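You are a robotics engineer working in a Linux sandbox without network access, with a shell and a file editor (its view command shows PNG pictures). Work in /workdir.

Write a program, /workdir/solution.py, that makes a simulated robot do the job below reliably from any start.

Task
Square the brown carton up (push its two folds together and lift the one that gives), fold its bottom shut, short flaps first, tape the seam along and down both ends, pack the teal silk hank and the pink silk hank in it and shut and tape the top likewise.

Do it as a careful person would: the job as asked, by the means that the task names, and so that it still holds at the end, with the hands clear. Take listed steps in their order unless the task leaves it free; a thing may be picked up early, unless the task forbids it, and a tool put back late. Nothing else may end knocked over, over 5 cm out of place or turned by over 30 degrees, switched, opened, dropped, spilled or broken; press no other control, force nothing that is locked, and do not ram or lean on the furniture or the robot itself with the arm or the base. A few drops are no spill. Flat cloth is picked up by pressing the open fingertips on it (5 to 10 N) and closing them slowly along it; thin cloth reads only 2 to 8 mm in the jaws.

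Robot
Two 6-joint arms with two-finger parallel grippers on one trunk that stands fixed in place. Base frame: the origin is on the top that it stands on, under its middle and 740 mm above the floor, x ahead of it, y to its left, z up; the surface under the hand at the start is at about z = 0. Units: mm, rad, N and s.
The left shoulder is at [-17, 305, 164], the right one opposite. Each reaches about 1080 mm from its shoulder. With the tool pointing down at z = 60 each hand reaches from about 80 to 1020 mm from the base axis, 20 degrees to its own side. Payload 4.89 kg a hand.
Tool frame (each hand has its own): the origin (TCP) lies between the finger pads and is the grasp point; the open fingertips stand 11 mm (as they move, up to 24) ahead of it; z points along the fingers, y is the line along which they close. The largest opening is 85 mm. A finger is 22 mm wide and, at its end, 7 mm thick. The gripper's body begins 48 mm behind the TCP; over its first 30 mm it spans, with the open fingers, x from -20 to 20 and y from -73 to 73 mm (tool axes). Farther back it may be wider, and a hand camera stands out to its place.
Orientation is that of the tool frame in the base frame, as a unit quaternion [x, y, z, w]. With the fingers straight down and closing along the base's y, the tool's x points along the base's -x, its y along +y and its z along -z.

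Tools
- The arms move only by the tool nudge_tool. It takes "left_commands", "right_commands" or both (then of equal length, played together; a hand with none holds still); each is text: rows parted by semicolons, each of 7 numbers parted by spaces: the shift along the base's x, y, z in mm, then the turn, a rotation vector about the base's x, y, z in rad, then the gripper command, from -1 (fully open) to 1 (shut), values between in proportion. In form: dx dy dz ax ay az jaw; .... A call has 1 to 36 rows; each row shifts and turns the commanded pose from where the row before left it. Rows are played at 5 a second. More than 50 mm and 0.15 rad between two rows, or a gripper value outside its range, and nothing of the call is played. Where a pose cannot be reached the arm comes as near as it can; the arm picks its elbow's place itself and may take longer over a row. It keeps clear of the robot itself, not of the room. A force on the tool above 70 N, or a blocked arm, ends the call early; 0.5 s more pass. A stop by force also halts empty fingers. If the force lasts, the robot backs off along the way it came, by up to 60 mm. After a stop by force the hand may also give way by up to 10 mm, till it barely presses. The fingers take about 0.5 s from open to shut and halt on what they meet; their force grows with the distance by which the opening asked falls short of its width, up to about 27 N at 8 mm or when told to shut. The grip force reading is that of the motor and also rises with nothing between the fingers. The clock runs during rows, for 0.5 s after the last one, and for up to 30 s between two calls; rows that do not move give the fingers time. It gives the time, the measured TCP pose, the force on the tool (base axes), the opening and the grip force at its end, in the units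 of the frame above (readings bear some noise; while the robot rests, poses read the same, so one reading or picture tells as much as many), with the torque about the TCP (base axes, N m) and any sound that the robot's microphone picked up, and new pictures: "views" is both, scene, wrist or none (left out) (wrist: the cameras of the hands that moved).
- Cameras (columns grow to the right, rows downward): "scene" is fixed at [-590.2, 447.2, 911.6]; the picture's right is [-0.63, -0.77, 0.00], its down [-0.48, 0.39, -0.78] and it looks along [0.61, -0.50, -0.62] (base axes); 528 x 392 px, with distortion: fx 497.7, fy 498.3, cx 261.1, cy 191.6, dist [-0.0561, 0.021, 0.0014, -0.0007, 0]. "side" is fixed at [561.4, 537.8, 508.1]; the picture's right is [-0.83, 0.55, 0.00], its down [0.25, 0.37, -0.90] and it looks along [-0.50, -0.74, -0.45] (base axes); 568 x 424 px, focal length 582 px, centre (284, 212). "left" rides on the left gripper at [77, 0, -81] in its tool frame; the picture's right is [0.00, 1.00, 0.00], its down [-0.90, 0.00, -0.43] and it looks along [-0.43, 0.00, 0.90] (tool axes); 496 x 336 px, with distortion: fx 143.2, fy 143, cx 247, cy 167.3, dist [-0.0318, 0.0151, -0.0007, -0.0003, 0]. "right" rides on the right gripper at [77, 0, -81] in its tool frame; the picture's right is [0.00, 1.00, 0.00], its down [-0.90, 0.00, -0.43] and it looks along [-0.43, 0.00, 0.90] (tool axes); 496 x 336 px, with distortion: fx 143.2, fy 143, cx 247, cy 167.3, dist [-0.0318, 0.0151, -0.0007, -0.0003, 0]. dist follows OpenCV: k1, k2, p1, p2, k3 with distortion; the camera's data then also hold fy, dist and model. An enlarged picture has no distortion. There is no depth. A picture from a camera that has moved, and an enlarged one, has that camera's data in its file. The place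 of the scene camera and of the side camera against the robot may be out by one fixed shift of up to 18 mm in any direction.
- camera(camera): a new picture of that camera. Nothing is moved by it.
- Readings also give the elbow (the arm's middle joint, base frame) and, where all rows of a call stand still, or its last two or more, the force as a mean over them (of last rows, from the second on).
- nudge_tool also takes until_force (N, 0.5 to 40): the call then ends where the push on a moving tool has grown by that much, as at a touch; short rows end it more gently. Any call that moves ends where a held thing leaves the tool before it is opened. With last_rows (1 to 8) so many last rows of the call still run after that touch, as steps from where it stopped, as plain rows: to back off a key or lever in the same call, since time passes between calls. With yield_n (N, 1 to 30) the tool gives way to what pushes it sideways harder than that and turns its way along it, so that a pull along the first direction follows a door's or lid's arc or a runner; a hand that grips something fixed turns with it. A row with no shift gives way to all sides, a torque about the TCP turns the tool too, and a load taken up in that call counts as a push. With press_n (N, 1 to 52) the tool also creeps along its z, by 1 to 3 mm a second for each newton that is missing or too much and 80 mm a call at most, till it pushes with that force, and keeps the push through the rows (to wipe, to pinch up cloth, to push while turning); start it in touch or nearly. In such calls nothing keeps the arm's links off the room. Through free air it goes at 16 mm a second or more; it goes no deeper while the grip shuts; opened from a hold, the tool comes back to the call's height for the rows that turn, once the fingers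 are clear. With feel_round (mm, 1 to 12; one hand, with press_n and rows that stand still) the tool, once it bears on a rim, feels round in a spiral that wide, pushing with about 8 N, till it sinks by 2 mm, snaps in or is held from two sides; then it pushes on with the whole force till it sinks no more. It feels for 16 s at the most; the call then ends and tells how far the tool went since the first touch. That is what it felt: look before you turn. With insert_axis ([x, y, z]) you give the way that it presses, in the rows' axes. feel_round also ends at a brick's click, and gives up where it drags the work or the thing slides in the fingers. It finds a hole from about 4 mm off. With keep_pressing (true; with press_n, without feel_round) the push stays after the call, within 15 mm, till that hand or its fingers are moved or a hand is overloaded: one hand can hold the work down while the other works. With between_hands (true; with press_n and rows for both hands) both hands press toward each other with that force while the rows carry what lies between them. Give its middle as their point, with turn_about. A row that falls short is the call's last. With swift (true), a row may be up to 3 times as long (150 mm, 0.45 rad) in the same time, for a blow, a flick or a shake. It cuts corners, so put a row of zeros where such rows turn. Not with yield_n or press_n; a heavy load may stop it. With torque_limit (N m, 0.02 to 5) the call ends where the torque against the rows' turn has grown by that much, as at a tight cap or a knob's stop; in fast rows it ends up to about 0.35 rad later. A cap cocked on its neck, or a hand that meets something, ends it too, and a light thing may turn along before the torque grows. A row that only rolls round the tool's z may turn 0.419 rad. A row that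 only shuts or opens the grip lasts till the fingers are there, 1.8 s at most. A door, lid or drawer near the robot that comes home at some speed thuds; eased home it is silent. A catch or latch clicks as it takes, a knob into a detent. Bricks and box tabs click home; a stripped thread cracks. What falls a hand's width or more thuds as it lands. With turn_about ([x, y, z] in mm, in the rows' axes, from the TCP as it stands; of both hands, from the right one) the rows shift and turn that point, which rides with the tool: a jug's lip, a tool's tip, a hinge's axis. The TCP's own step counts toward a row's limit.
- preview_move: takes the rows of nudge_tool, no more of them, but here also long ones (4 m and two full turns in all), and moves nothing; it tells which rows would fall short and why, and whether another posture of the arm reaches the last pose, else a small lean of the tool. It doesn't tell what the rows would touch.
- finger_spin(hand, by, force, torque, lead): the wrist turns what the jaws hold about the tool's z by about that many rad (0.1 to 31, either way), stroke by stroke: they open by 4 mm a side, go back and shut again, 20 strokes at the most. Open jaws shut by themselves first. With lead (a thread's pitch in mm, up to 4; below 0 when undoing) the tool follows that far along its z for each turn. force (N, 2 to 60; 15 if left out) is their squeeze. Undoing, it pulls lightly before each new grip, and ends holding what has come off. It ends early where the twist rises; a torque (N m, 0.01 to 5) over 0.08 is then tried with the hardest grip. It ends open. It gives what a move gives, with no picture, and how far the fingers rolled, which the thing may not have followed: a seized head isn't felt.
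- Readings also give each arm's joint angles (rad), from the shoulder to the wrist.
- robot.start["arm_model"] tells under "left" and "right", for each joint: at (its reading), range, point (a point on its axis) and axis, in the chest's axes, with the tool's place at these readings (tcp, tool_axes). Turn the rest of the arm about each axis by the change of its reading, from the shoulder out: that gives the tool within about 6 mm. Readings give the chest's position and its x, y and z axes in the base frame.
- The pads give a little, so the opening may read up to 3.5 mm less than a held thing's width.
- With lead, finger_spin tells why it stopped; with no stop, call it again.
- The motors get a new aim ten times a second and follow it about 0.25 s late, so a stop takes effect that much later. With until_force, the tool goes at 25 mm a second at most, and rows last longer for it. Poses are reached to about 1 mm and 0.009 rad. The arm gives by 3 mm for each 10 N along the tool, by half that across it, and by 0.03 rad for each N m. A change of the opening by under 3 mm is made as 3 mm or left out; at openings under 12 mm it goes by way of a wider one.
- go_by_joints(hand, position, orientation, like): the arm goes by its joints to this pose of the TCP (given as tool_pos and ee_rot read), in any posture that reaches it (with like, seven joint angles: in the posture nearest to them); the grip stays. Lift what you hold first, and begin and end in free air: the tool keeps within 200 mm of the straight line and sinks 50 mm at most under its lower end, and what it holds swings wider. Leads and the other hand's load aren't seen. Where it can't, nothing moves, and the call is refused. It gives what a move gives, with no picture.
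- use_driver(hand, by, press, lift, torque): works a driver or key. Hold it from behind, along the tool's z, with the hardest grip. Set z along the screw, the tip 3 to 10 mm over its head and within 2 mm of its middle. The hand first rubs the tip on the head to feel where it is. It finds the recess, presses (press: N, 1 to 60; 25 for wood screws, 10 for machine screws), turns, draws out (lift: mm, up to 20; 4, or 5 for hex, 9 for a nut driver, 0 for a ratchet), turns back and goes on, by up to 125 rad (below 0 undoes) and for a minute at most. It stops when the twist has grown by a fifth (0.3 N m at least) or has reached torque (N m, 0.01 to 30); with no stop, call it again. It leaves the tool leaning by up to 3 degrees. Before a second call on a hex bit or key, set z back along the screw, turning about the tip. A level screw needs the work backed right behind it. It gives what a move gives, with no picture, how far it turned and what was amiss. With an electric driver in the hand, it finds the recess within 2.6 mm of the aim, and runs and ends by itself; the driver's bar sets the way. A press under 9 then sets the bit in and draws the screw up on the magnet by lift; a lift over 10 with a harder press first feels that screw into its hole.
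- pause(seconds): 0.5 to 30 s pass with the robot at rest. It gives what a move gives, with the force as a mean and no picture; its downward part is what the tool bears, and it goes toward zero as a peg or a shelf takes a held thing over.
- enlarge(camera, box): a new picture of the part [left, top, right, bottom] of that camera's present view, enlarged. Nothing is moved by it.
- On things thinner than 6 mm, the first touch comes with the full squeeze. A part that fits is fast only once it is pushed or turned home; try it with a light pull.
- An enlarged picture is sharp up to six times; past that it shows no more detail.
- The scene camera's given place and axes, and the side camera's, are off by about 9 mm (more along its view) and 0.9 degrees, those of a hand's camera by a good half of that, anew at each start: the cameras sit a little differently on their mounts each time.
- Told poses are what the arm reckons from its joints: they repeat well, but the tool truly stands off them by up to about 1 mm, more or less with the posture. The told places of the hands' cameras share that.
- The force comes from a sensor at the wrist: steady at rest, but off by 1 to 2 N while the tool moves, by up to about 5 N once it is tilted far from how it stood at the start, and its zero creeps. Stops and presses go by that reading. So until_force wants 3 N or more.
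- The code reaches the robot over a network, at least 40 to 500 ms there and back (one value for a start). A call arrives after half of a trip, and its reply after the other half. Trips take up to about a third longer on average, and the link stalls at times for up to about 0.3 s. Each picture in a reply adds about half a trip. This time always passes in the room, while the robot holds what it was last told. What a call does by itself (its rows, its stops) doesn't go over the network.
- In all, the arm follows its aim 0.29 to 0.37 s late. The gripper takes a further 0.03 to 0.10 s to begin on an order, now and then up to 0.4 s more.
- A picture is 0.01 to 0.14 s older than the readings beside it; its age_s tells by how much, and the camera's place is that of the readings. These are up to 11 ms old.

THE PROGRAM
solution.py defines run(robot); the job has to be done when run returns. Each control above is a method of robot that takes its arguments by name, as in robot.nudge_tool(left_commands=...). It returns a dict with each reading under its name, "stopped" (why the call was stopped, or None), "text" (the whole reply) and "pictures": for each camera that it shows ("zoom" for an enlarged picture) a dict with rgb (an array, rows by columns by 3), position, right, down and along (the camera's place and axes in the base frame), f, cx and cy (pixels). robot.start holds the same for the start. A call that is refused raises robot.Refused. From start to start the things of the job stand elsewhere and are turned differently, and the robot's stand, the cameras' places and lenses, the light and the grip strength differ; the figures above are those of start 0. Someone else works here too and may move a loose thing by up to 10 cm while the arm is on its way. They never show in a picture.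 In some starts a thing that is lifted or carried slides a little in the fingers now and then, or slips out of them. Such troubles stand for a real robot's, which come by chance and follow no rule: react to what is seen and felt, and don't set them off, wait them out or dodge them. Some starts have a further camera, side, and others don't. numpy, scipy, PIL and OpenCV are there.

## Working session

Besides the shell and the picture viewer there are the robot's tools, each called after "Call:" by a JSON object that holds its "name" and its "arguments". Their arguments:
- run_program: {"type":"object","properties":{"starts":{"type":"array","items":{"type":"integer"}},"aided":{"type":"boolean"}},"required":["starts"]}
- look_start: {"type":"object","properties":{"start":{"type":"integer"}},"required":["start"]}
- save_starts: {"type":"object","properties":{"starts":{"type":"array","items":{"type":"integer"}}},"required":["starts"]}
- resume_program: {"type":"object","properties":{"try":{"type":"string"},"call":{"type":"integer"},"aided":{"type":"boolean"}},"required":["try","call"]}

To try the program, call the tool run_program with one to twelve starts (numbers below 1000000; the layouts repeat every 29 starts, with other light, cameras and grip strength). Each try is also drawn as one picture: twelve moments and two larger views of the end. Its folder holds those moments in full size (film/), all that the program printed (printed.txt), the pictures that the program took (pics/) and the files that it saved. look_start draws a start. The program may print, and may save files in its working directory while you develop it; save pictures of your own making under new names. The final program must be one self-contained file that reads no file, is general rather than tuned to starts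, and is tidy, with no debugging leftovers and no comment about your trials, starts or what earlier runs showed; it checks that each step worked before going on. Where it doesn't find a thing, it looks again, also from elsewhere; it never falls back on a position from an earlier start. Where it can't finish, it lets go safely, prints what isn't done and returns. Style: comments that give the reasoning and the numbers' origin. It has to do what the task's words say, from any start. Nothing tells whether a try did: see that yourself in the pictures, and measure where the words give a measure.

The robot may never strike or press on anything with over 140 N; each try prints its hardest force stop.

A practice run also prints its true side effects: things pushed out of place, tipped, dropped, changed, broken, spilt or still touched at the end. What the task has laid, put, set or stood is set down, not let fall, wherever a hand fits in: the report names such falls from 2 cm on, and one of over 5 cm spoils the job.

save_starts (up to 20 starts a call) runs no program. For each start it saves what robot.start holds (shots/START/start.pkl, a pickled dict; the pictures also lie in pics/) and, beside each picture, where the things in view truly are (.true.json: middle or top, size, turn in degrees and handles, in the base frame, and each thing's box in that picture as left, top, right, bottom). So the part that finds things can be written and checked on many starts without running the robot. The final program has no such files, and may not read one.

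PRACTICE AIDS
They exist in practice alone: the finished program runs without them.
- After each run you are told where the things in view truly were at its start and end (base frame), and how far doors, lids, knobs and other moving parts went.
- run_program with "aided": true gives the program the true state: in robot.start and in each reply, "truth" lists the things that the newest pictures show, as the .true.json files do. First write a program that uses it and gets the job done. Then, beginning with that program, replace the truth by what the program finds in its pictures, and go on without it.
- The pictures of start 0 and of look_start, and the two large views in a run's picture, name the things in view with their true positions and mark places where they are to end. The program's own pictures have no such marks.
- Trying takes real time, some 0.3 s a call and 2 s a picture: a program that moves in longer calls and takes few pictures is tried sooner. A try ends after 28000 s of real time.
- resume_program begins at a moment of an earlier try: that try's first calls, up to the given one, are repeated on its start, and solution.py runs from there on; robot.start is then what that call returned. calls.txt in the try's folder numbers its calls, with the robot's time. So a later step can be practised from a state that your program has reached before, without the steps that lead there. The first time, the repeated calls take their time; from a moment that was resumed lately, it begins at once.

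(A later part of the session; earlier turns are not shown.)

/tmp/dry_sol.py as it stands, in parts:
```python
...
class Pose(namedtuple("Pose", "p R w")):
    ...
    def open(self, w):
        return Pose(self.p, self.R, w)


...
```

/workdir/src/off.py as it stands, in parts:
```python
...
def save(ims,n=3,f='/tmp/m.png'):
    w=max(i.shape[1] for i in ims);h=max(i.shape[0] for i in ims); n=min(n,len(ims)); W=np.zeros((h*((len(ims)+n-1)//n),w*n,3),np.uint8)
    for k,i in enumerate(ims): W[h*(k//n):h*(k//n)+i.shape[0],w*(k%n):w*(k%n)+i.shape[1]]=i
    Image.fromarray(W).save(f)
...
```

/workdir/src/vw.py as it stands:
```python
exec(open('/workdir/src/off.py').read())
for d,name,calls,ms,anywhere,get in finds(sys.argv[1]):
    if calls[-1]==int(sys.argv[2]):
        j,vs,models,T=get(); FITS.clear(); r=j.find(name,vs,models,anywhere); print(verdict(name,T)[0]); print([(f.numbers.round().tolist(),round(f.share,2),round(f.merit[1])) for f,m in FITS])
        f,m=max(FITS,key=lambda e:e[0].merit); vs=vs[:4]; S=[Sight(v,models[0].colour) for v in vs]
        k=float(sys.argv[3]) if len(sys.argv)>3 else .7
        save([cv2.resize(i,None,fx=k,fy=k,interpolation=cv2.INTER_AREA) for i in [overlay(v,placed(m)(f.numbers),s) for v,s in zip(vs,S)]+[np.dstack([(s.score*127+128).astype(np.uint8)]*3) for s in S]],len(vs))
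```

```bash
cd /workdir/src && cat p1_base.py; cat dev.py dev2.py
```

```text
"""Makes up a flat carton, tapes its bottom, packs two silk hanks and tapes the top.

Units are mm, N and degrees, in the robot's base frame. Sizes of things were measured on the
things themselves; where they lie is always taken from the hand cameras.
"""
import re
from collections import namedtuple
from contextlib import contextmanager, suppress
from itertools import product

import cv2
import numpy as np
from scipy.ndimage import map_coordinates
from scipy.optimize import least_squares, minimize
from scipy.spatial import ConvexHull
from scipy.spatial.transform import Rotation

# ----------------------------------------------------------------------------------------------
# Geometry
# ----------------------------------------------------------------------------------------------

X, Y, Z = np.eye(3)
HANDS = ("left", "right")


class Trouble(Exception):
    """A step did not work."""


class Dropped(Trouble):
    """What a hand carried has slipped out of it."""


class Pose(namedtuple("Pose", "p R w")):
    """A hand's TCP, its axes (as columns) and its opening."""

    def by(self, shift):
        return Pose(self.p + shift, self.R, self.w)

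    def at_height(self, z):
        return Pose(level(self.p) + z * Z, self.R, self.w)

    def open(self, w):
        return Pose(self.p, self.R, w)


class Place(namedtuple("Place", "c yaw")):
    """A spot on the table and a heading."""

    @property
    def axes(self):
        return heading(self.yaw)

    def toward(self, other, k):
        return Place(self.c + k * (other.c - self.c), self.yaw + k * wrap(other.yaw - self.yaw))

    def near(self, other, distance, degrees):
        return norm(self.c - other.c) < distance and abs(wrap(self.yaw - other.yaw)) < degrees


def vec(*values):
    return np.array(values, float)


def norm(v):
    return float(np.linalg.norm(v))


def unit(v):
    return np.asarray(v, float) / norm(v)


def level(p):
    """The point of the table under p."""
    return vec(p[0], p[1], 0)


def sin(degrees):
    return np.sin(np.radians(degrees))


def cos(degrees):
    return np.cos(np.radians(degrees))


def wrap(degrees, period=360):
    return (degrees + period / 2) % period - period / 2


def turn(axis, degrees):
    return Rotation.from_rotvec(unit(axis) * np.radians(degrees)).as_matrix()


def turn_between(before, after):
    """The rotation vector (rad) that takes one set of axes to the other."""
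    return Rotation.from_matrix(after @ before.T).as_rotvec()


def heading(yaw):
    """The level direction at this yaw, and the one to its left."""
    return vec(cos(yaw), sin(yaw), 0), vec(-sin(yaw), cos(yaw), 0)


def yaw_of(v):
    return float(np.degrees(np.arctan2(v[1], v[0])))


def frame(z, x):
    """Tool axes with the fingers along z and the camera's side as near to x as can be."""
    z = unit(z)
    x = unit(x - (x @ z) * z)
    return np.column_stack([x, np.cross(z, x), z])


def leaning(toward, degrees, camera_side):
    """Tool axes with the fingers pointing down and by so many degrees toward a level direction."""
    return frame(-Z * cos(degrees) + toward * sin(degrees), camera_side)


def tip_length(w):
    """How far the fingertips stand ahead of the TCP: 23 shut, 10 open, on a circle's arc between."""
    return 10 + 13 * np.sqrt(max(0.0, 1 - (w / 88) ** 2))


def tip_drop(R, w):
    """How far the lowest corner of the fingertips (22 x 7 each) lies under the TCP."""
    return max(-(R @ vec(x, y, tip_length(w) + 1))[2] for x in (-11, 11) for y in (-w / 2 - 7, w / 2 + 7))


# ----------------------------------------------------------------------------------------------
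# The arms
# ----------------------------------------------------------------------------------------------

# Link lengths, joint ranges and the right arm's foot are those of robot.start["arm_model"];
# the left arm is its mirror image.
FOOT = vec(60, -420, 164)
MIRROR = np.diag([1.0, -1.0, 1.0])
JOINT_MIN = vec(-2.967, -1.658, 0.035, -1.152, -2.967, -3.054)
JOINT_MAX = vec(2.967, 1.955, 2.862, 4.765, 2.967, 3.054)
FLANGE = np.array([[-1.0, 0, 0], [0, 0, 1], [0, 1, 0]])


def about(axis, angle):
    """A turn by angle (rad) about the x, y or z axis (0, 1, 2)."""
    i, j = (axis + 1) % 3, (axis + 2) % 3
    R = np.eye(3)
    R[i, i] = R[j, j] = np.cos(angle)
    R[j, i], R[i, j] = np.sin(angle), -np.sin(angle)
    return R


def forward(hand, q):
    """The corners of an arm's skeleton from its foot to the TCP, and the tool's axes."""
    swing = about(2, q[0])
    upper = swing @ about(1, q[1])
    fore = upper @ about(1, q[2])
    wrist = fore @ about(1, -q[3])
    R = wrist @ about(0, -q[4]) @ about(1, q[5]) @ FLANGE
    side = swing[:, 1]
    points = np.cumsum([FOOT, 138 * side, 425 * upper[:, 2], -131 * side, 392 * fore[:, 2], 127 * side,
                        100 * wrist[:, 0], 242 * R[:, 2]], axis=0)
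    return (points @ MIRROR, MIRROR @ R @ MIRROR) if hand == "left" else (points, R)


def inverse(hand, pose):
    """The joint angles for a pose in the posture that the arms start in, or None if there are none."""
    p, R = (MIRROR @ pose.p, MIRROR @ pose.R @ MIRROR) if hand == "left" else pose[:2]
    wrist = p - 242 * R[:, 2] - FOOT
    out = np.hypot(wrist[0], wrist[1])
    if out < 135:
        return None
    q1 = wrap(np.arctan2(wrist[1], wrist[0]) - np.arcsin(134 / out), 2 * np.pi)
    rest = about(2, -q1) @ R @ FLANGE.T
    pitch = np.arctan2(-rest[0, 1], -rest[2, 1])
    reach = about(2, -q1) @ wrist - 100 * about(1, pitch)[:, 0]
    bend = (reach[0] ** 2 + reach[2] ** 2 - 425 ** 2 - 392 ** 2) / (2 * 425 * 392)
    if abs(bend) > 1:
        return None
    q3 = np.arccos(bend)
    q2 = np.arctan2(reach[0], reach[2]) - np.arctan2(392 * np.sin(q3), 425 + 392 * bend)
    q = vec(q1, q2, q3, (q2 + q3 - pitch + 1.33) % (2 * np.pi) - 1.33,
            np.arccos(np.clip(rest[1, 1], -1, 1)), np.arctan2(-rest[1, 0], rest[1, 2]))
    return q if joint_room(q) > 0.02 else None


def joint_room(q):
    return min((q - JOINT_MIN).min(), (JOINT_MAX - q).min())


def arm_rods(hand, q, w):
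    """The arm as rods with round ends, rows of (end, end, radius): foot, shoulder, upper arm,
    elbow, forearm, three for the wrist and gripper, the camera, and two for each finger."""
    (foot, shoulder, elbow, fore, w0, w1, w2, tcp), R = forward(hand, q)
    side, x, y, z = unit(shoulder - foot), *R.T
    rods = [(foot - 130 * Z, foot + 30 * Z, 66), (foot, shoulder + 20 * side, 62), (shoulder, elbow, 50),
            (elbow + 20 * side, fore, 60), (fore, w0, 42), (w0 - 15 * side, w1, 42),
            (w1 - 20 * unit(w2 - w1), w2, 42), (w2 - 20 * z, tcp - 105 * z, 40),
            (tcp + 40 * x - 105 * z, tcp + 85 * x - 97 * z, 22)]
    for s in (-y, y):
        rods += [(tcp + s * (w / 2 + 12) - 32 * z, tcp + 45 * s - 70 * z, 19),
                 (tcp + s * (w / 2 + 4) + (tip_length(w) - 8) * z, tcp + s * (w / 2 + 6) - 20 * z, 9)]
    return np.array([np.r_[a, b, r] for a, b, r in rods])


def rod_points(rods, count=21):
    along = np.linspace(0, 1, count)[None, :, None]
    points = rods[:, None, :3] * (1 - along) + rods[:, None, 3:6] * along
    return points.reshape(-1, 3), np.repeat(rods[:, 6], count)


def rod_gap(rods, others):
    """The least distance between two sets of rods."""
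    points, radii = rod_points(rods)
    span = others[:, 3:6] - others[:, :3]
    offset = points[:, None] - others[:, :3]
    along = np.clip((offset * span).sum(2) / ((span * span).sum(1) + 1e-9), 0, 1)
    return (np.linalg.norm(offset - along[..., None] * span, axis=2) - others[:, 6] - radii[:, None]).min()


def faces_of(parts):
    return [ConvexHull(part).equations for part in parts]


def solid_gap(rods, solids):
    """The least distance between rods and convex solids, given by their faces; near an edge it errs on the safe side."""
    points, radii = rod_points(rods)
    return min((((points @ faces[:, :3].T + faces[:, 3]).max(1) - radii).min() for faces in solids), default=np.inf)


# The fixed surroundings: the table's edges, the wall behind it, the post between the arms and the window sill.
TABLE_MIN, TABLE_MAX = vec(-60, -900), vec(740, 510)
FIXTURES = np.array([[0, 0, 0, 0, 0, 1200, 35.0], [715, -520, 25, 715, -900, 25, 32]])


def wall_gap(rods):
    return (TABLE_MAX[0] + 2 - rods[:, [0, 3]].max(1) - rods[:, 6]).min()


def room(hand, pose, obstacles=FIXTURES):
    """How much room (mm) an arm has in this pose: to the wall, the table, itself and the given
    rods. Nearness to a joint's end or to the stretched wrist counts as lack of room too."""
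    q = inverse(hand, pose)
    if q is None:
        return -1000.0
    rods = arm_rods(hand, q, pose.w)
    return min(230 * joint_room(q), 170 * (q[4] - 0.26),
               wall_gap(rods), (rods[1:9][:, [2, 5]].min(1) - rods[1:9, 6]).min(),
               rod_gap(rods[5:], rods[:3]), rod_gap(rods[7:], rods[4:5]), rod_gap(rods[2:], obstacles))


FAST = {"step": 48, "swing": 0.145}  # just under what nudge_tool allows in a row


class Arms:
    """Turns waypoints into rows for nudge_tool and keeps track of what the hands were told."""

    def __init__(self, robot):
        self.robot = robot
        self.reading = robot.pause(seconds=0.5)
        self.told = {hand: self.pose(hand) for hand in HANDS}
        self.rows = []
        self.least_opening = {}  # for a hand that carries something: below this, it is gone

    def pose(self, hand):
        return Pose(np.array(self.reading[hand + "_tool_pos"], float),
                    Rotation.from_quat(self.reading[hand + "_ee_rot"]).as_matrix(),
                    min(85.0, self.reading[hand + "_gripper_width"]))

    def force(self, hand):
        return np.array(self.reading[hand + "_wrist_force"], float)

    def rods(self, hand):
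        q = np.delete(self.reading[hand + "_joint angles"], 2)  # the third reading is a dummy
        return arm_rods(hand, q, self.pose(hand).w)

    def queue(self, left=None, right=None, step=30.0, swing=0.12, rest=0, between=None):
        """Plans a way through the waypoints, both hands in step, by at most step (mm) and swing (rad)
        a row, and a rest of so many rows. It is played with the next move, since every call costs time."""
        between = between or self.straight
        ways = {hand: [way] if isinstance(way, Pose) else list(way)
                for hand, way in zip(HANDS, (left, right)) if way is not None}
        last = dict(self.told)
        for row in self.rows:
            last.update(row)
        for k in range(max(map(len, ways.values()))):
            goal = {hand: way[min(k, len(way) - 1)] for hand, way in ways.items()}
            count = 1
            while True:
                part = [{hand: between(hand, last[hand], goal[hand], i / count) for hand in ways}
                        for i in range(count + 1)]
                excess = max(max(norm(b[hand].p - a[hand].p) / step, norm(turn_between(a[hand].R, b[hand].R)) / swing)
                             for a, b in zip(part, part[1:]) for hand in ways)
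                if excess < 1.001:
                    break
                count = max(count + 1, int(count * excess))
            self.rows, last = self.rows + part[1:], goal
        self.rows += [last] * rest

    def move(self, left=None, right=None, step=30.0, swing=0.12, rest=0, **options):
        """Goes straight through the waypoints. Returns False where until_force ended it."""
        self.queue(left, right, step, swing, rest)
        return self.play(**options)

    def travel(self, left=None, right=None):
        """Goes through free air by the joints, which never winds the wrist up to its stop."""
        self.queue(left, right, rest=2, between=self.by_joints, **FAST)
        moved = list(self.rows[-1])
        self.play()
        # A stop leaves the robot's aim about 1.5 mm off what it reads; at rest in the air they agree.
        self.adopt(moved)

    @staticmethod
    def straight(hand, a, b, k):
        R = Rotation.from_rotvec(k * turn_between(a.R, b.R)).as_matrix() @ a.R
        return Pose(a.p + k * (b.p - a.p), R, a.w + k * (b.w - a.w))

    @staticmethod
    def by_joints(hand, a, b, k):
        qa, qb = inverse(hand, a), inverse(hand, b)
        if qa is None or qb is None:
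            raise Trouble(f"the {hand} hand cannot reach {np.round(b.p)}")
        points, R = forward(hand, qa + k * (qb - qa))
        return Pose(points[-1], R, a.w + k * (b.w - a.w))

    def adopt(self, hands):
        """Takes the measured pose as the one from which the next rows count."""
        for hand in hands:
            self.told[hand] = self.pose(hand).open(self.told[hand].w)

    def play(self, **options):
        rows, self.rows = self.rows, []
        self.check_way(rows)
        while rows:
            part, rows, wanted = rows[:36], rows[36:], dict(self.told)
            commands = {hand + "_commands": "; ".join(self.row_text(hand, row.get(hand, self.told[hand])) for row in part)
                        for hand in HANDS if any(hand in row for row in part)}
            try:
                self.reading = self.robot.nudge_tool(**commands, **options)
            except self.robot.Refused as refusal:
                raise Trouble(refusal) from None
            stop = self.reading["stopped"]
            short = {hand: norm(self.pose(hand).p - self.told[hand].p)
                     for hand in HANDS if f"{hand} hand out of reach" in self.reading["text"]}
            self.adopt(short)
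            touched = bool(stop) and "as was asked" in stop
            if stop:
                self.adopt(part[0] if touched else HANDS)
            self.check_loads()
            if touched:
                return False
            if not stop and max(short.values(), default=0) > 15:
                raise Trouble("an arm fell short of its aim")
            if stop and "held thing left" not in stop:
                raise Trouble(f"the robot stopped: {stop}")
            if stop:
                # Fingers that only pressed on something give this stop as they lift off. It
                # slackens both hands, so both are sent on to where they were meant to be.
                number = re.search(r"row (\d+)", stop)
                played = min(max(int(number.group(1)) - 1, 1), len(part)) if number else len(part)
                for row in part[:played]:
                    wanted.update(row)
                self.queue(**wanted)
                rows, self.rows = self.rows + part[played:] + rows, []
        return True

    def check_way(self, rows):
        """Refuses rows that are out of reach or lead into the wall; the robot only keeps clear of itself."""
        for hand in HANDS:
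            limit = min(0, wall_gap(self.rods(hand)) - 3)
            for pose in (row[hand] for row in rows if hand in row):
                q = inverse(hand, pose)
                if q is None or wall_gap(arm_rods(hand, q, pose.w)) < limit:
                    raise Trouble(f"the {hand} hand cannot reach {np.round(pose.p)}")

    def row_text(self, hand, pose):
        last, self.told[hand] = self.told[hand], pose
        numbers = (*(pose.p - last.p), *turn_between(last.R, pose.R), np.clip(1 - pose.w / 42.5, -1, 1))
        return "%.3f %.3f %.3f %.5f %.5f %.5f %.4f" % numbers

    def check_loads(self):
        for hand, least in list(self.least_opening.items()):
            if self.pose(hand).w < least:
                del self.least_opening[hand]
                raise Dropped(f"the {hand} hand lost what it held")


# ================= DEV ONLY =================
import json as _json, pickle as _pickle, traceback as _tb, sys as _sys
from PIL import Image as _Image
np.set_printoptions(suppress=True, precision=1, linewidth=200)
DRY=False; STATE=None; STOP=99; LOG=[]
def log(*a): LOG.append(' '.join(map(str,a)))
import builtins as _b
def say(*a): log(*a); print(*a)
def print(*a): (log if str(a[0]).strip().startswith(('vivid','wall','taped')) else _b.print)(*a)
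def caller():
    return '/'.join('%s:%d'%(f.name,f.lineno) for f in _tb.extract_stack() if f.name in vars(Job) and f.name!='complete')[-40:]
class Spy:
    def __init__(s,r):
        s._r=r; s.start=dict(r.start); s.Refused=r.Refused; s.n=0; s.T={}; s.read={}; s.calls=0; s.tag=''; s.fresh={}; s.note(r.start)
        s.start['pictures']={h:{'rgb':np.zeros((336,496,3)),'f':143} for h in HANDS}|(s.start.get('pictures') or {})
    def note(s,o):
        if o.get('truth'): s.fresh={t['name']:t for t in o['truth']}; s.T.update(s.fresh)
        if 'left_tool_pos' in o: s.read={k:v for k,v in o.items() if k.startswith(('left_','right_')) or k=='t'}
    def __getattr__(s,name):
        f=getattr(s._r,name)
        def g(**k):
            o=f(**k); s.note(o); s.calls+=1
            if name in('camera','enlarge') and not DRY:
                p=list(o['pictures'].values())[0]; nm='v%03d_%s_%s'%(s.calls,k['camera'][0],s.tag)
                _Image.fromarray(p['rgb']).save(nm+'.png',compress_level=1)
                _json.dump({a:b for a,b in p.items() if a!='rgb'}|{'truth':o.get('truth'),'read':s.read,'hand':k['camera'],'call':s.calls},open(nm+'.json','w'),default=lambda o:o.tolist())
            if name=='nudge_tool':
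                ex=[l[:110] for l in o['text'].split('\n') if not l.startswith(('t:','left_','right_','chest','stopped','hardest','stops so','left joints','right joints'))]
                stop=(o['stopped'] or '')[11:75].replace('the held thing left the tool; the command','LEFT')
                log('#%d %.1f'%(s.calls,o['t']),caller(),*['%s%s w%.0f'%(h[0],np.array(o[h+'_wrist_force']),o[h+'_gripper_width']) for h in HANDS if h+'_commands' in k],stop,*ex)
                ex=[l for l in ex if re.sub('heard: |rip|snap|, ','',l)]
                if ex or stop and 'as was asked' not in o['stopped'] and 'LEFT' not in stop: print('    >>#%d'%s.calls,caller(),stop,ex)
            return o
        return g
def flaps(T=None):
    return ' '.join('%s=%d'%(''.join(w[0] for w in n[13:].split()).replace('f','F',n.startswith('brown carton front')),round(t['now'])) for n,t in sorted((T or SPY.T).items()) if 'now' in t and abs(t['now'])>1.5 and abs(t['now']-90)>1.5 and n[13:] not in('back wall','right wall'))
def snap(name,centre,radius,cam='scene'):
    if DRY: return
    SPY.tag='scene'; c=SPY.camera(camera=cam)['pictures'][cam]; d=np.asarray(centre,float)-c['position']; z=d@c['along']
    u=c['cx']+c['f']*(d@c['right'])/z; v=c['cy']+c['f']*(d@c['down'])/z; r=c['f']*radius/z; H,W=c['rgb'].shape[:2]
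    SPY.tag=name; SPY.enlarge(camera=cam,box=[int(b) for b in(max(0,u-r*1.3),max(0,v-r),min(W,u+r*1.3),min(H,v+r))])
_play=Arms.play
_NAMES='foot sh up el fo w0 w1 w2 cam k f k f'.split()
def leafgap(r):
    if 'leaflet' not in JOB[0].things: return 99
    p=JOB[0].at('leaflet')
    e,t=p.axes; up=sin(31.5)*t+cos(31.5)*Z; P,rad=rod_points(r); q=abs((P-(p.c-94*t+155*up))@np.column_stack([up,e,np.cross(up,e)]))-vec(155,210,4)
    return (np.linalg.norm(np.maximum(q,0),axis=1)-rad).min()
JOB=[None]
def _checked(s,**k):
    rows=s.rows
    worst={}; cur=dict(s.told)
    for i,row in enumerate(rows):
        cur.update(row)
        if i%2 and i<len(rows)-1: continue
        Rd={}
        for h in HANDS:
            q=inverse(h,cur[h])
            if q is None: worst[h+'ik']=(-1,cur[h].p); continue
            r=Rd[h]=arm_rods(h,q,cur[h].w)
            if h not in row: continue
            for key,v in(('wall',(742-r[:,[0,3]].max(1)-r[:,6]).min()-5),('ward',(725-r[:,[1,4]].max(1)-r[:,6]).min()),('self',min(rod_gap(r[5:],r[:3]),rod_gap(r[7:],r[4:5]))),('post',rod_gap(r[2:],FIXTURES)),('leaf',99 if 'slide_leaflet' in str(_tb.extract_stack()) else leafgap(r)),('sing',np.degrees(q[4])),('table',(r[1:9][:,[2,5]].min(1)-r[1:9,6]).min())):
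                if v<10 and v<worst.get(h+key,(99,))[0]: worst[h+key]=(round(v),cur[h].p.round())
        if len(Rd)==2:
            g=rod_gap(Rd['left'][2:],Rd['right'][2:])
            if g<10 and g<worst.get('arms',(99,))[0]:
                worst['arms']=(round(g),min((rod_gap(Rd['left'][a:a+1],Rd['right'][b:b+1]),_NAMES[a],_NAMES[b]) for a in range(2,13) for b in range(2,13))[1:],i)
    if worst: print('    !!',[f.name for f in _tb.extract_stack()[-5:-2]],worst)
    return _play(s,**k)
_run=run
def main(robot): _run(robot)
def run(robot):
    global SPY,DRY
    DRY=type(robot).__name__=='Fake'
    if DRY: Arms.play=_checked
    SPY=Spy(robot)
    try: main(SPY); say('END %d %.0fs'%(SPY.calls,SPY.read['t']),flaps())
    except Exception as e: say('EXC',repr(e)[:200],[(f.name,f.lineno) for f in _tb.extract_tb(e.__traceback__)][3:],[f.line[:130] for f in _tb.extract_tb(e.__traceback__) if f.name not in('move','play','travel','rows','_checked')][-1])
    finally:
        if not DRY: _pickle.dump((SPY.read,SPY.T),open('last.pkl','wb')); _pickle.dump(FINDS,open('finds.pkl','wb'))
        open('log.txt','w').write('\n'.join(LOG)+'\n')
        print((' '*150+'\n')*22)
NAMES={'leaflet':'carton leaflet','gun':'red tape gun','teal hank':'teal silk hank','pink hank':'pink silk hank','carton':'brown carton inside'}
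MODELS={k:v for k,v in list(globals().items()) if isinstance(v,Model)}|{n+(' %d'%i if i else ''):m for n,ms in HANKS.items() for i,m in enumerate(ms)}|{n+'.'+f:getattr(e,f) for n,e in(('BOTTOM',BOTTOM),('TOP',TOP)) for f in End._fields[1:]}
def mname(m): return next(k for k,v in MODELS.items() if v.parts is m.parts and v.colour is m.colour and v.spread==m.spread)
def true_place(T,name,shape,old=None):
    t=T.get(NAMES[name])
    if shape=='ON_END':
        if not all('brown carton '+k in T for k in('back top flap','front top flap')): return None
        a,b=[vec(*T['brown carton '+k]['pivot']) for k in('back top flap','front top flap')]; yaw=yaw_of(a-b)-90
        return Place(level(a+b)/2-45.5*heading(yaw)[0],yaw)
    if t is None: return None
    c=level(t.get('centre',t.get('top'))); yaw=t['yaw']; e,n=heading(yaw)
    if name=='gun': c=c+36.8*e+9.2*n
    if name=='carton':
        a=[T[k]['now'] if 'back' not in k else 180-T[k]['now'] for k in('brown carton left wall','brown carton right wall','brown carton back wall') if k in T]
        a=a[0] if a else 90
        if shape in('FLAT','TUBE'): c=c+39.5*n
        if shape!='FLAT': c=c+75*cos(a)*e
    if old is not None and name!='gun': yaw=old.yaw+wrap(yaw-old.yaw,180)
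    return Place(c,yaw)
def true_gun(t):
    d=vec(*t['handles'][0])-t['centre']
    def res(n):
        A=gun_axes(*n); return np.r_[A@vec(-93.5,-17,0)-d,np.degrees(np.arccos(np.clip(A[2,2],-1,1)))-t['tilt'],0.5*wrap(yaw_of(A[:,0])-t['yaw']),min(0,6+t['centre'][2]+((np.vstack([NOSE,PLATE,*GUN_PARTS])+vec(36.8,9.2,0))@A[2]).min())]
    n=min((least_squares(res,vec(t['yaw'],p,r)) for r in(-150,-90,-20,20,90,150) for p in(-30,30)),key=lambda f:f.cost).x
    c=t['centre']+gun_axes(*n)@vec(36.8,9.2,0); return vec(c[0],c[1],n[0],c[2],n[1],wrap(n[2]))
def dump(j):
    return _pickle.dumps({k:v for k,v in vars(j).items() if k not in('robot','arms','things','home','missed_at')}|{'things':{n:(tuple(t.place),mname(t.model),t.own) for n,t in j.things.items()},'home':{n:tuple(p) for n,p in getattr(j,'home',{}).items()}})
def restore(j,b):
    d=_pickle.loads(b); vars(j).update(d); j.things={n:Thing(Place(*p),MODELS[m],np.r_[o,0,0][:3] if 'hank' in n else o) for n,(p,m,o) in d['things'].items()}; j.home={n:Place(*p) for n,p in d['home'].items()}
_locate=locate; FITS=[]
def locate(*a):
    f=_locate(*a); FITS.append((f,a[1])); return f
def verdict(name,T):
    f,m=max(FITS,key=lambda e:e[0].merit); p=Place(level(f.numbers),f.numbers[2]); tp=true_place(T,name,mname(m),p)
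    err=np.r_[(p.c-tp.c)[:2],wrap(p.yaw-tp.yaw)] if tp else np.zeros(3)
    if mname(m)=='FALLEN_GUN' and tp:
        err=f.numbers-true_gun(T[NAMES[name]]); err[[2,4,5]]=wrap(err[[2,4,5]])
    return '%s %s err%s s%.2f/%.2f d%.1f %s'%(mname(m),f.numbers.round().astype(int).tolist(),err.round(1).tolist() if tp else '?',f.share,f.snug,f.doubt,flaps(T) if name=='carton' else ''),f,err
#HOOKS
FINDS=[]; _find=Job.find
def _f(s,name,views,models,anywhere=True):
    if DRY:
        t=s.things[name]
        return t if s.board else t._replace(place=true_place(SPY.T,name,'FLAT') or Place(vec(200,-570,0),0))
    FITS.clear(); FINDS.append((name,[v.call for v in views],[(mname(m),m.own) for m in models],anywhere,dump(s))); r=_find(s,name,views,models,anywhere)
    T={}; [T.update(v.truth) for v in views]; text,f,err=verdict(name,T)
    (say if r is None or anywhere and (abs(err).max()>4 or f.share<.7) else log)('  %s#%d'%('look' if anywhere else 'near',SPY.calls),'' if r else 'NONE',text)
    return r
Job.find=_f
_view=Job.view
def _v(s,*a):
    f=_sys._getframe(1); SPY.tag=f.f_locals.get('name',f.f_code.co_name).split()[0]; v=_view(s,*a); v.call=SPY.calls; v.truth=SPY.fresh; return v
Job.view=_v
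_cm=camera_mounts
camera_mounts=lambda v:_cm(v) if not DRY else {h:np.zeros(6) for h in HANDS}
_gg=grip_on_gun
def grip_on_gun(v):
    if DRY: return GUN_GRIP
    g=_gg(v); (say if abs(g-GUN_GRIP).max()>3 else log)('  grip#%d'%SPY.calls,g); return g
_ts=taped_share
taped_share=lambda *a:1 if DRY else _ts(*a)
_complete=Job.complete; STEP=[0]
def _c(s,step,*a):
    JOB[0]=s; n=STEP[0]; STEP[0]+=1
    if STATE and n<STATE[0] or n>=STOP: return
    if STATE and n==STATE[0]: SPY.calls=STATE[1]; restore(s,STATE[2])
    def wrapped(*a):
        if not DRY: open('state_%d.txt'%SPY.calls,'w').write(repr((n,SPY.calls,dump(s))))
        try: return step(*a)
        except Trouble as t: say('  TROUBLE#%d'%SPY.calls,repr(t)[:120],[(f.name,f.lineno) for f in _tb.extract_tb(t.__traceback__) if f.name in vars(Job)]); raise
    say('%d:%s#%d'%(n,step.__name__,SPY.calls)); _complete(s,wrapped,*a)
Job.complete=_c
```

```bash
cd /workdir/src && ls ../runs | tail -12; python3 vw.py '074*110*' 23 0.7
```

```text
072_start4
073_start2
074_start104
074_start105
074_start106
074_start107
074_start108
074_start109
074_start110
074_start111
074_start112
074_start113
LEAFLET [404, -128, -98] err[-55.0, 127.0, -13.9] s0.00/0.00 d774.6 
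[([404.0, -128.0, -98.0], np.float64(0.0), 17622)]
```

View /tmp/m.png

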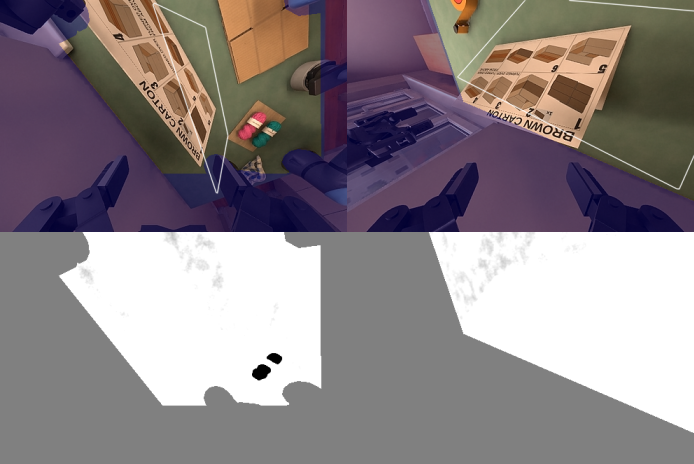

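```bash
cd /workdir/src && W=190 ./show 074_start110; W=190 ./show 074_start105
```

```text
== runs/074_start110
0#1
  look#19  LEAFLET [459, -254, -84] err[-0.3, 1.1, 0.1] s0.61/0.61 d0.3  1#19
  look#23 NONE LEAFLET [412, -132, -96] err[-47.0, 123.0, -11.9] s0.00/0.00 d774.6 
  look#27 NONE LEAFLET [432, -284, -210] err[-27.0, -29.0, 54.1] s0.00/0.00 d774.6 
  look#45  LEAFLET [459, -254, -84] err[-0.3, 1.1, 0.1] s0.60/0.60 d0.3 
  look#49 NONE LEAFLET [404, -132, -98] err[-55.0, 123.0, -13.9] s0.00/0.00 d774.6 
  near#52 NONE LEAFLET [459, -254, -84] err[-0.3, 1.1, 0.1] s0.00/0.00 d774.6 
  TROUBLE#52 Trouble('the leaflet has moved') [('slide_leaflet', 1291)]
  look#58 NONE LEAFLET [400, -136, -96] err[-59.0, 119.0, -11.9] s0.00/0.00 d774.6 
  look#62 NONE LEAFLET [428, -284, -212] err[-31.0, -29.0, 52.1] s0.00/0.00 d774.6 
  look#80  LEAFLET [459, -254, -84] err[-0.4, 0.9, 0.2] s0.61/0.61 d0.3 
  look#84 NONE LEAFLET [404, -132, -96] err[-54.5, 122.6, -12.1] s0.00/0.00 d483.0 
  near#87 NONE LEAFLET [459, -254, -84] err[-0.4, 0.9, 0.2] s0.00/0.00 d774.6 
  look#97 NONE LEAFLET [476, 220, -5] err[-148.9, -103.6, 85.9] s0.02/0.00 d316.4 
  look#101 NONE LEAFLET [443, 293, -2] err[-182.1, -31.1, 88.9] s0.05/0.02 d90.8 
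  look#119 NONE LEAFLET [393, 52, -145] err[-231.6, -271.8, -54.0] s0.04/0.03 d1.3 
  TROUBLE#119 Trouble('the leaflet is nowhere to be seen') [('slide_leaflet', 1286)]
  look#126 NONE LEAFLET [336, 225, -5] err[-289.0, -99.1, 85.8] s0.02/0.02 d46.4 
  look#130 NONE LEAFLET [485, 298, 13] err[-139.8, -26.0, -75.7] s0.10/0.07 d12.6 
  look#148 NONE LEAFLET [395, 50, -146] err[-230.1, -273.9, -55.1] s0.04/0.03 d3.0 
  TROUBLE#148 Trouble('the leaflet is nowhere to be seen') [('slide_leaflet', 1286)]
  look#155 NONE LEAFLET [480, 241, 5] err[-144.6, -83.2, -83.5] s0.00/0.00 d484.3 
  look#159 NONE LEAFLET [546, 257, 12] err[-79.3, -67.4, -77.1] s0.06/0.05 d238.6 
  look#177 NONE LEAFLET [405, 26, -148] err[-219.7, -297.7, -57.3] s0.10/0.09 d1.6 
  TROUBLE#177 Trouble('the leaflet is nowhere to be seen') [('slide_leaflet', 1286)]
  look#184 NONE LEAFLET [479, 217, -7] err[-146.3, -106.5, 84.1] s0.04/0.03 d316.3 
  look#188 NONE LEAFLET [545, 260, 13] err[-79.6, -64.3, -76.1] s0.06/0.05 d213.7 
  look#206 NONE LEAFLET [406, 30, -148] err[-219.1, -294.4, -57.2] s0.10/0.08 d1.8 
  TROUBLE#206 Trouble('the leaflet is nowhere to be seen') [('slide_leaflet', 1286)]
  look#213 NONE LEAFLET [477, 219, -4] err[-148.1, -105.1, 87.1] s0.04/0.03 d11.8 
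  look#217 NONE LEAFLET [486, 255, -2] err[-139.5, -69.3, 88.5] s0.06/0.05 d354.2 
  look#235 NONE LEAFLET [404, 25, -148] err[-220.5, -299.4, -56.9] s0.11/0.09 d1.3 
  TROUBLE#235 Trouble('the leaflet is nowhere to be seen') [('slide_leaflet', 1286)]
Could not move the leaflet aside: the leaflet is nowhere to be seen. Not done: move the leaflet aside, square the carton up, fold the bottom shut, tape the bottom, turn the carton over, pack
Not done: put the leaflet back, as the unfinished carton is in its way.
END 238 416s 
09:50:26
== runs/074_start105
0#1
  look#19 NONE teal hank [274, 119, -125, 32, 0, 3] err[45.6, 34.6, 51.6] s0.41/0.31 d7.1 
  look#22 NONE teal hank [660, 165, -110, 27, 0, 1] err[432.0, 81.0, 67.0] s0.00/0.00 d774.6 
  look#25 NONE teal hank [700, 5, -90, 27, 0, 1] err[472.0, -79.0, 87.0] s0.00/0.00 d774.6 
  look#43 NONE teal hank [282, 109, -145, 32, -1, 2] err[54.0, 24.5, 32.5] s0.42/0.31 d6.6 
  TROUBLE#43 Trouble('the teal hank is nowhere to be seen') [('survey', 1278)]
  look#63 NONE teal hank [280, 112, -139, 31, -1, 2] err[51.9, 27.9, 38.3] s0.42/0.30 d6.6 
  look#66 NONE teal hank [660, 165, -110, 27, 0, 1] err[432.0, 81.0, 67.0] s0.00/0.00 d774.6 
  look#69 NONE teal hank [700, 5, -90, 27, 0, 1] err[472.0, -79.0, 87.0] s0.00/0.00 d774.6 
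  look#91  LEAFLET [473, -204, -83] err[-1.5, -1.4, -0.4] s0.60/0.56 d0.3  1#91 2#108 3#183 4#204
  grip#232 [-200.2   32.     1.7   44.1]
  grip#235 [-200.    31.9    2.2   43.5] 5#247 6#293 7#350 8#374
  grip#388 [-204.5   32.3    1.5   42.1]
  grip#391 [-204.6   31.6    1.6   42. ] 9#403 10#422 11#440
  near#447 NONE LEAFLET [624, 326, -90] err[1.3, 0.8, 1.0] s1.00/1.00 d316.2 
  TROUBLE#447 Trouble('the leaflet has moved') [('slide_leaflet', 1291)]
  near#456 NONE LEAFLET [624, 325, -90] err[1.4, 0.5, 1.0] s1.00/1.00 d316.2 
END 466 898s 
09:50:26
```

Call:
{"name": "save_starts", "arguments": {"starts": [200,201,202,203,204,205,206,207,208,209,210,211,212,213,214,215,216,217,218,219]}}

```text
shots/200: start.pkl, pics/000_scene.true.json, pics/000_right.true.json, pics/000_left.true.json, pics/000_side.true.json
shots/201: start.pkl, pics/000_scene.true.json, pics/000_right.true.json, pics/000_left.true.json, pics/000_side.true.json
shots/202: start.pkl, pics/000_scene.true.json, pics/000_right.true.json, pics/000_left.true.json, pics/000_side.true.json
shots/203: start.pkl, pics/000_scene.true.json, pics/000_right.true.json, pics/000_left.true.json, pics/000_side.true.json
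shots/204: start.pkl, pics/000_scene.true.json, pics/000_right.true.json, pics/000_left.true.json, pics/000_side.true.json
shots/205: start.pkl, pics/000_scene.true.json, pics/000_right.true.json, pics/000_left.true.json, pics/000_side.true.json
shots/206: start.pkl, pics/000_scene.true.json, pics/000_right.true.json, pics/000_left.true.json, pics/000_side.true.json
shots/207: start.pkl, pics/000_scene.true.json, pics/000_right.true.json, pics/000_left.true.json, pics/000_side.true.json
shots/208: start.pkl, pics/000_scene.true.json, pics/000_right.true.json, pics/000_left.true.json, pics/000_side.true.json
shots/209: start.pkl, pics/000_scene.true.json, pics/000_right.true.json, pics/000_left.true.json, pics/000_side.true.json
shots/210: start.pkl, pics/000_scene.true.json, pics/000_right.true.json, pics/000_left.true.json, pics/000_side.true.json
shots/211: start.pkl, pics/000_scene.true.json, pics/000_right.true.json, pics/000_left.true.json, pics/000_side.true.json
shots/212: start.pkl, pics/000_scene.true.json, pics/000_right.true.json, pics/000_left.true.json, pics/000_side.true.json
shots/213: start.pkl, pics/000_scene.true.json, pics/000_right.true.json, pics/000_left.true.json, pics/000_side.true.json
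shots/214: start.pkl, pics/000_scene.true.json, pics/000_right.true.json, pics/000_left.true.json, pics/000_side.true.json
shots/215: start.pkl, pics/000_scene.true.json, pics/000_right.true.json, pics/000_left.true.json, pics/000_side.true.json
shots/216: start.pkl, pics/000_scene.true.json, pics/000_right.true.json, pics/000_left.true.json, pics/000_side.true.json
shots/217: start.pkl, pics/000_scene.true.json, pics/000_right.true.json, pics/000_left.true.json, pics/000_side.true.json
shots/218: start.pkl, pics/000_scene.true.json, pics/000_right.true.json, pics/000_left.true.json, pics/000_side.true.json
shots/219: start.pkl, pics/000_scene.true.json, pics/000_right.true.json, pics/000_left.true.json, pics/000_side.true.json
```

```bash
cd /workdir && ls shots | tr '\n' ' '; ls shots/200 shots/200/pics; cat mont.py | head -20; ls runs | cut -d_ -f2 | sort | uniq | tr '\n' ' '; df -h . | tail -1; nproc
```

```text
0 1 10 11 12 13 14 15 16 17 18 19 2 20 200 201 202 203 204 205 206 207 208 209 21 210 211 212 213 214 215 216 217 218 219 22 23 24 25 26 27 28 3 4 5 6 7 8 9 shots/200:
pics
start.pkl

shots/200/pics:
000_left.json
000_left.png
000_left.true.json
000_right.json
000_right.png
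000_right.true.json
000_scene.json
000_scene.png
000_scene.true.json
000_side.json
000_side.png
000_side.true.json
import sys
from PIL import Image, ImageDraw
out=sys.argv[1]; fs=sys.argv[3:]; n=min(len(fs),int(sys.argv[2]))
ims=[Image.open(f).convert('RGB') for f in fs]
w=max(i.width for i in ims); h=max(i.height for i in ims)
W=Image.new('RGB',(w*n,h*((len(ims)+n-1)//n)))
for k,i in enumerate(ims):
    ImageDraw.Draw(i).text((3,3),fs[k].split('/')[-1],fill=(255,255,0))
    W.paste(i,(w*(k%n),h*(k//n)))
W.save(out)
start1 start100 start101 start102 start103 start104 start105 start106 start107 start108 start109 start11 start110 start111 start112 start113 start17 start19 start2 start27 start3 start4 start5 start7 start8 /dev/vda        252G  4.0G   78G   5% /
2
```

Call:
{"name": "save_starts", "arguments": {"starts": [220,221,222,223,224,225,226,227,228,229,230,231,232,233,234,235,236,237,105,110]}}

```text
shots/220: start.pkl, pics/000_scene.true.json, pics/000_right.true.json, pics/000_left.true.json, pics/000_side.true.json
shots/221: start.pkl, pics/000_scene.true.json, pics/000_right.true.json, pics/000_left.true.json, pics/000_side.true.json
shots/222: start.pkl, pics/000_scene.true.json, pics/000_right.true.json, pics/000_left.true.json, pics/000_side.true.json
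shots/223: start.pkl, pics/000_scene.true.json, pics/000_right.true.json, pics/000_left.true.json, pics/000_side.true.json
shots/224: start.pkl, pics/000_scene.true.json, pics/000_right.true.json, pics/000_left.true.json, pics/000_side.true.json
shots/225: start.pkl, pics/000_scene.true.json, pics/000_right.true.json, pics/000_left.true.json, pics/000_side.true.json
shots/226: start.pkl, pics/000_scene.true.json, pics/000_right.true.json, pics/000_left.true.json, pics/000_side.true.json
shots/227: start.pkl, pics/000_scene.true.json, pics/000_right.true.json, pics/000_left.true.json, pics/000_side.true.json
shots/228: start.pkl, pics/000_scene.true.json, pics/000_right.true.json, pics/000_left.true.json, pics/000_side.true.json
shots/229: start.pkl, pics/000_scene.true.json, pics/000_right.true.json, pics/000_left.true.json, pics/000_side.true.json
shots/230: start.pkl, pics/000_scene.true.json, pics/000_right.true.json, pics/000_left.true.json, pics/000_side.true.json
shots/231: start.pkl, pics/000_scene.true.json, pics/000_right.true.json, pics/000_left.true.json, pics/000_side.true.json
shots/232: start.pkl, pics/000_scene.true.json, pics/000_right.true.json, pics/000_left.true.json, pics/000_side.true.json
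shots/233: start.pkl, pics/000_scene.true.json, pics/000_right.true.json, pics/000_left.true.json, pics/000_side.true.json
shots/234: start.pkl, pics/000_scene.true.json, pics/000_right.true.json, pics/000_left.true.json, pics/000_side.true.json
shots/235: start.pkl, pics/000_scene.true.json, pics/000_right.true.json, pics/000_left.true.json, pics/000_side.true.json
shots/236: start.pkl, pics/000_scene.true.json, pics/000_right.true.json, pics/000_left.true.json, pics/000_side.true.json
shots/237: start.pkl, pics/000_scene.true.json, pics/000_right.true.json, pics/000_left.true.json, pics/000_side.true.json
shots/105: start.pkl, pics/000_scene.true.json, pics/000_right.true.json, pics/000_left.true.json, pics/000_side.true.json
shots/110: start.pkl, pics/000_scene.true.json, pics/000_right.true.json, pics/000_left.true.json, pics/000_side.true.json
```

```bash
cd /workdir && python3 - <<'E'
import glob,cv2,numpy as np
from PIL import Image,ImageDraw
ds=sorted(glob.glob('shots/*'),key=lambda d:int(d[6:]))
ds=[d for d in ds if int(d[6:])>=100]
W=Image.new('RGB',(10*165,8*112))
for k,d in enumerate(ds):
    for j,h in enumerate(('left','right')):
        im=Image.open(d+'/pics/000_%s.png'%h).convert('RGB').resize((165,112),Image.LANCZOS); ImageDraw.Draw(im).text((2,2),d[6:]+h[0],fill=(255,255,0))
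        n=2*k+j; W.paste(im,(165*(n%10),112*(n//10)))
W.save('/tmp/m.png')
E
cat shots/200/pics/000_left.json; head -c 900 shots/200/pics/000_left.true.json
```

```text
{"position": [576.7, 103.6, 338.9], "right": [0.0002, 1.0, 0.0014], "down": [0.9027, -0.0008, 0.4302], "along": [0.4302, 0.0012, -0.9027], "f": 143.2, "cx": 247.0, "cy": 167.3, "fy": 143.0, "dist": [-0.0318, 0.0151, -0.0007, -0.0003, 0], "model": "radial", "age_s": 0.044}{"time_s": 0.0, "things": [{"name": "brown carton", "centre": [152.0, -126.0, 2.0], "size": [220.0, 91.0, 4.0], "yaw": -108.0, "tilt": 0, "foot_top_z": [0.0, 4.0]}, {"name": "teal silk hank", "centre": [143.0, 122.0, 27.0], "size": [130.0, 48.0, 42.0], "yaw": 86.0, "tilt": 0, "foot_top_z": [6.0, 48.0]}, {"name": "brown carton inside", "top": [114.0, -114.0, 79.0], "size": [208.0, 138.0], "yaw": -108.0}, {"name": "pink silk hank", "centre": [229.0, 116.0, 27.0], "size": [130.0, 48.0, 43.0], "yaw": 86.0, "tilt": 0, "foot_top_z": [6.0, 49.0]}, {"name": "carton leaflet", "centre": [495.0, -242.0, 133.0], "size": [420.0, 193.0, 265.0], "yaw": -89.0, "tilt": 0, "foot_top_z": [0.0, 265.0], "box": [-60, -38, 181, 104]}]}
```

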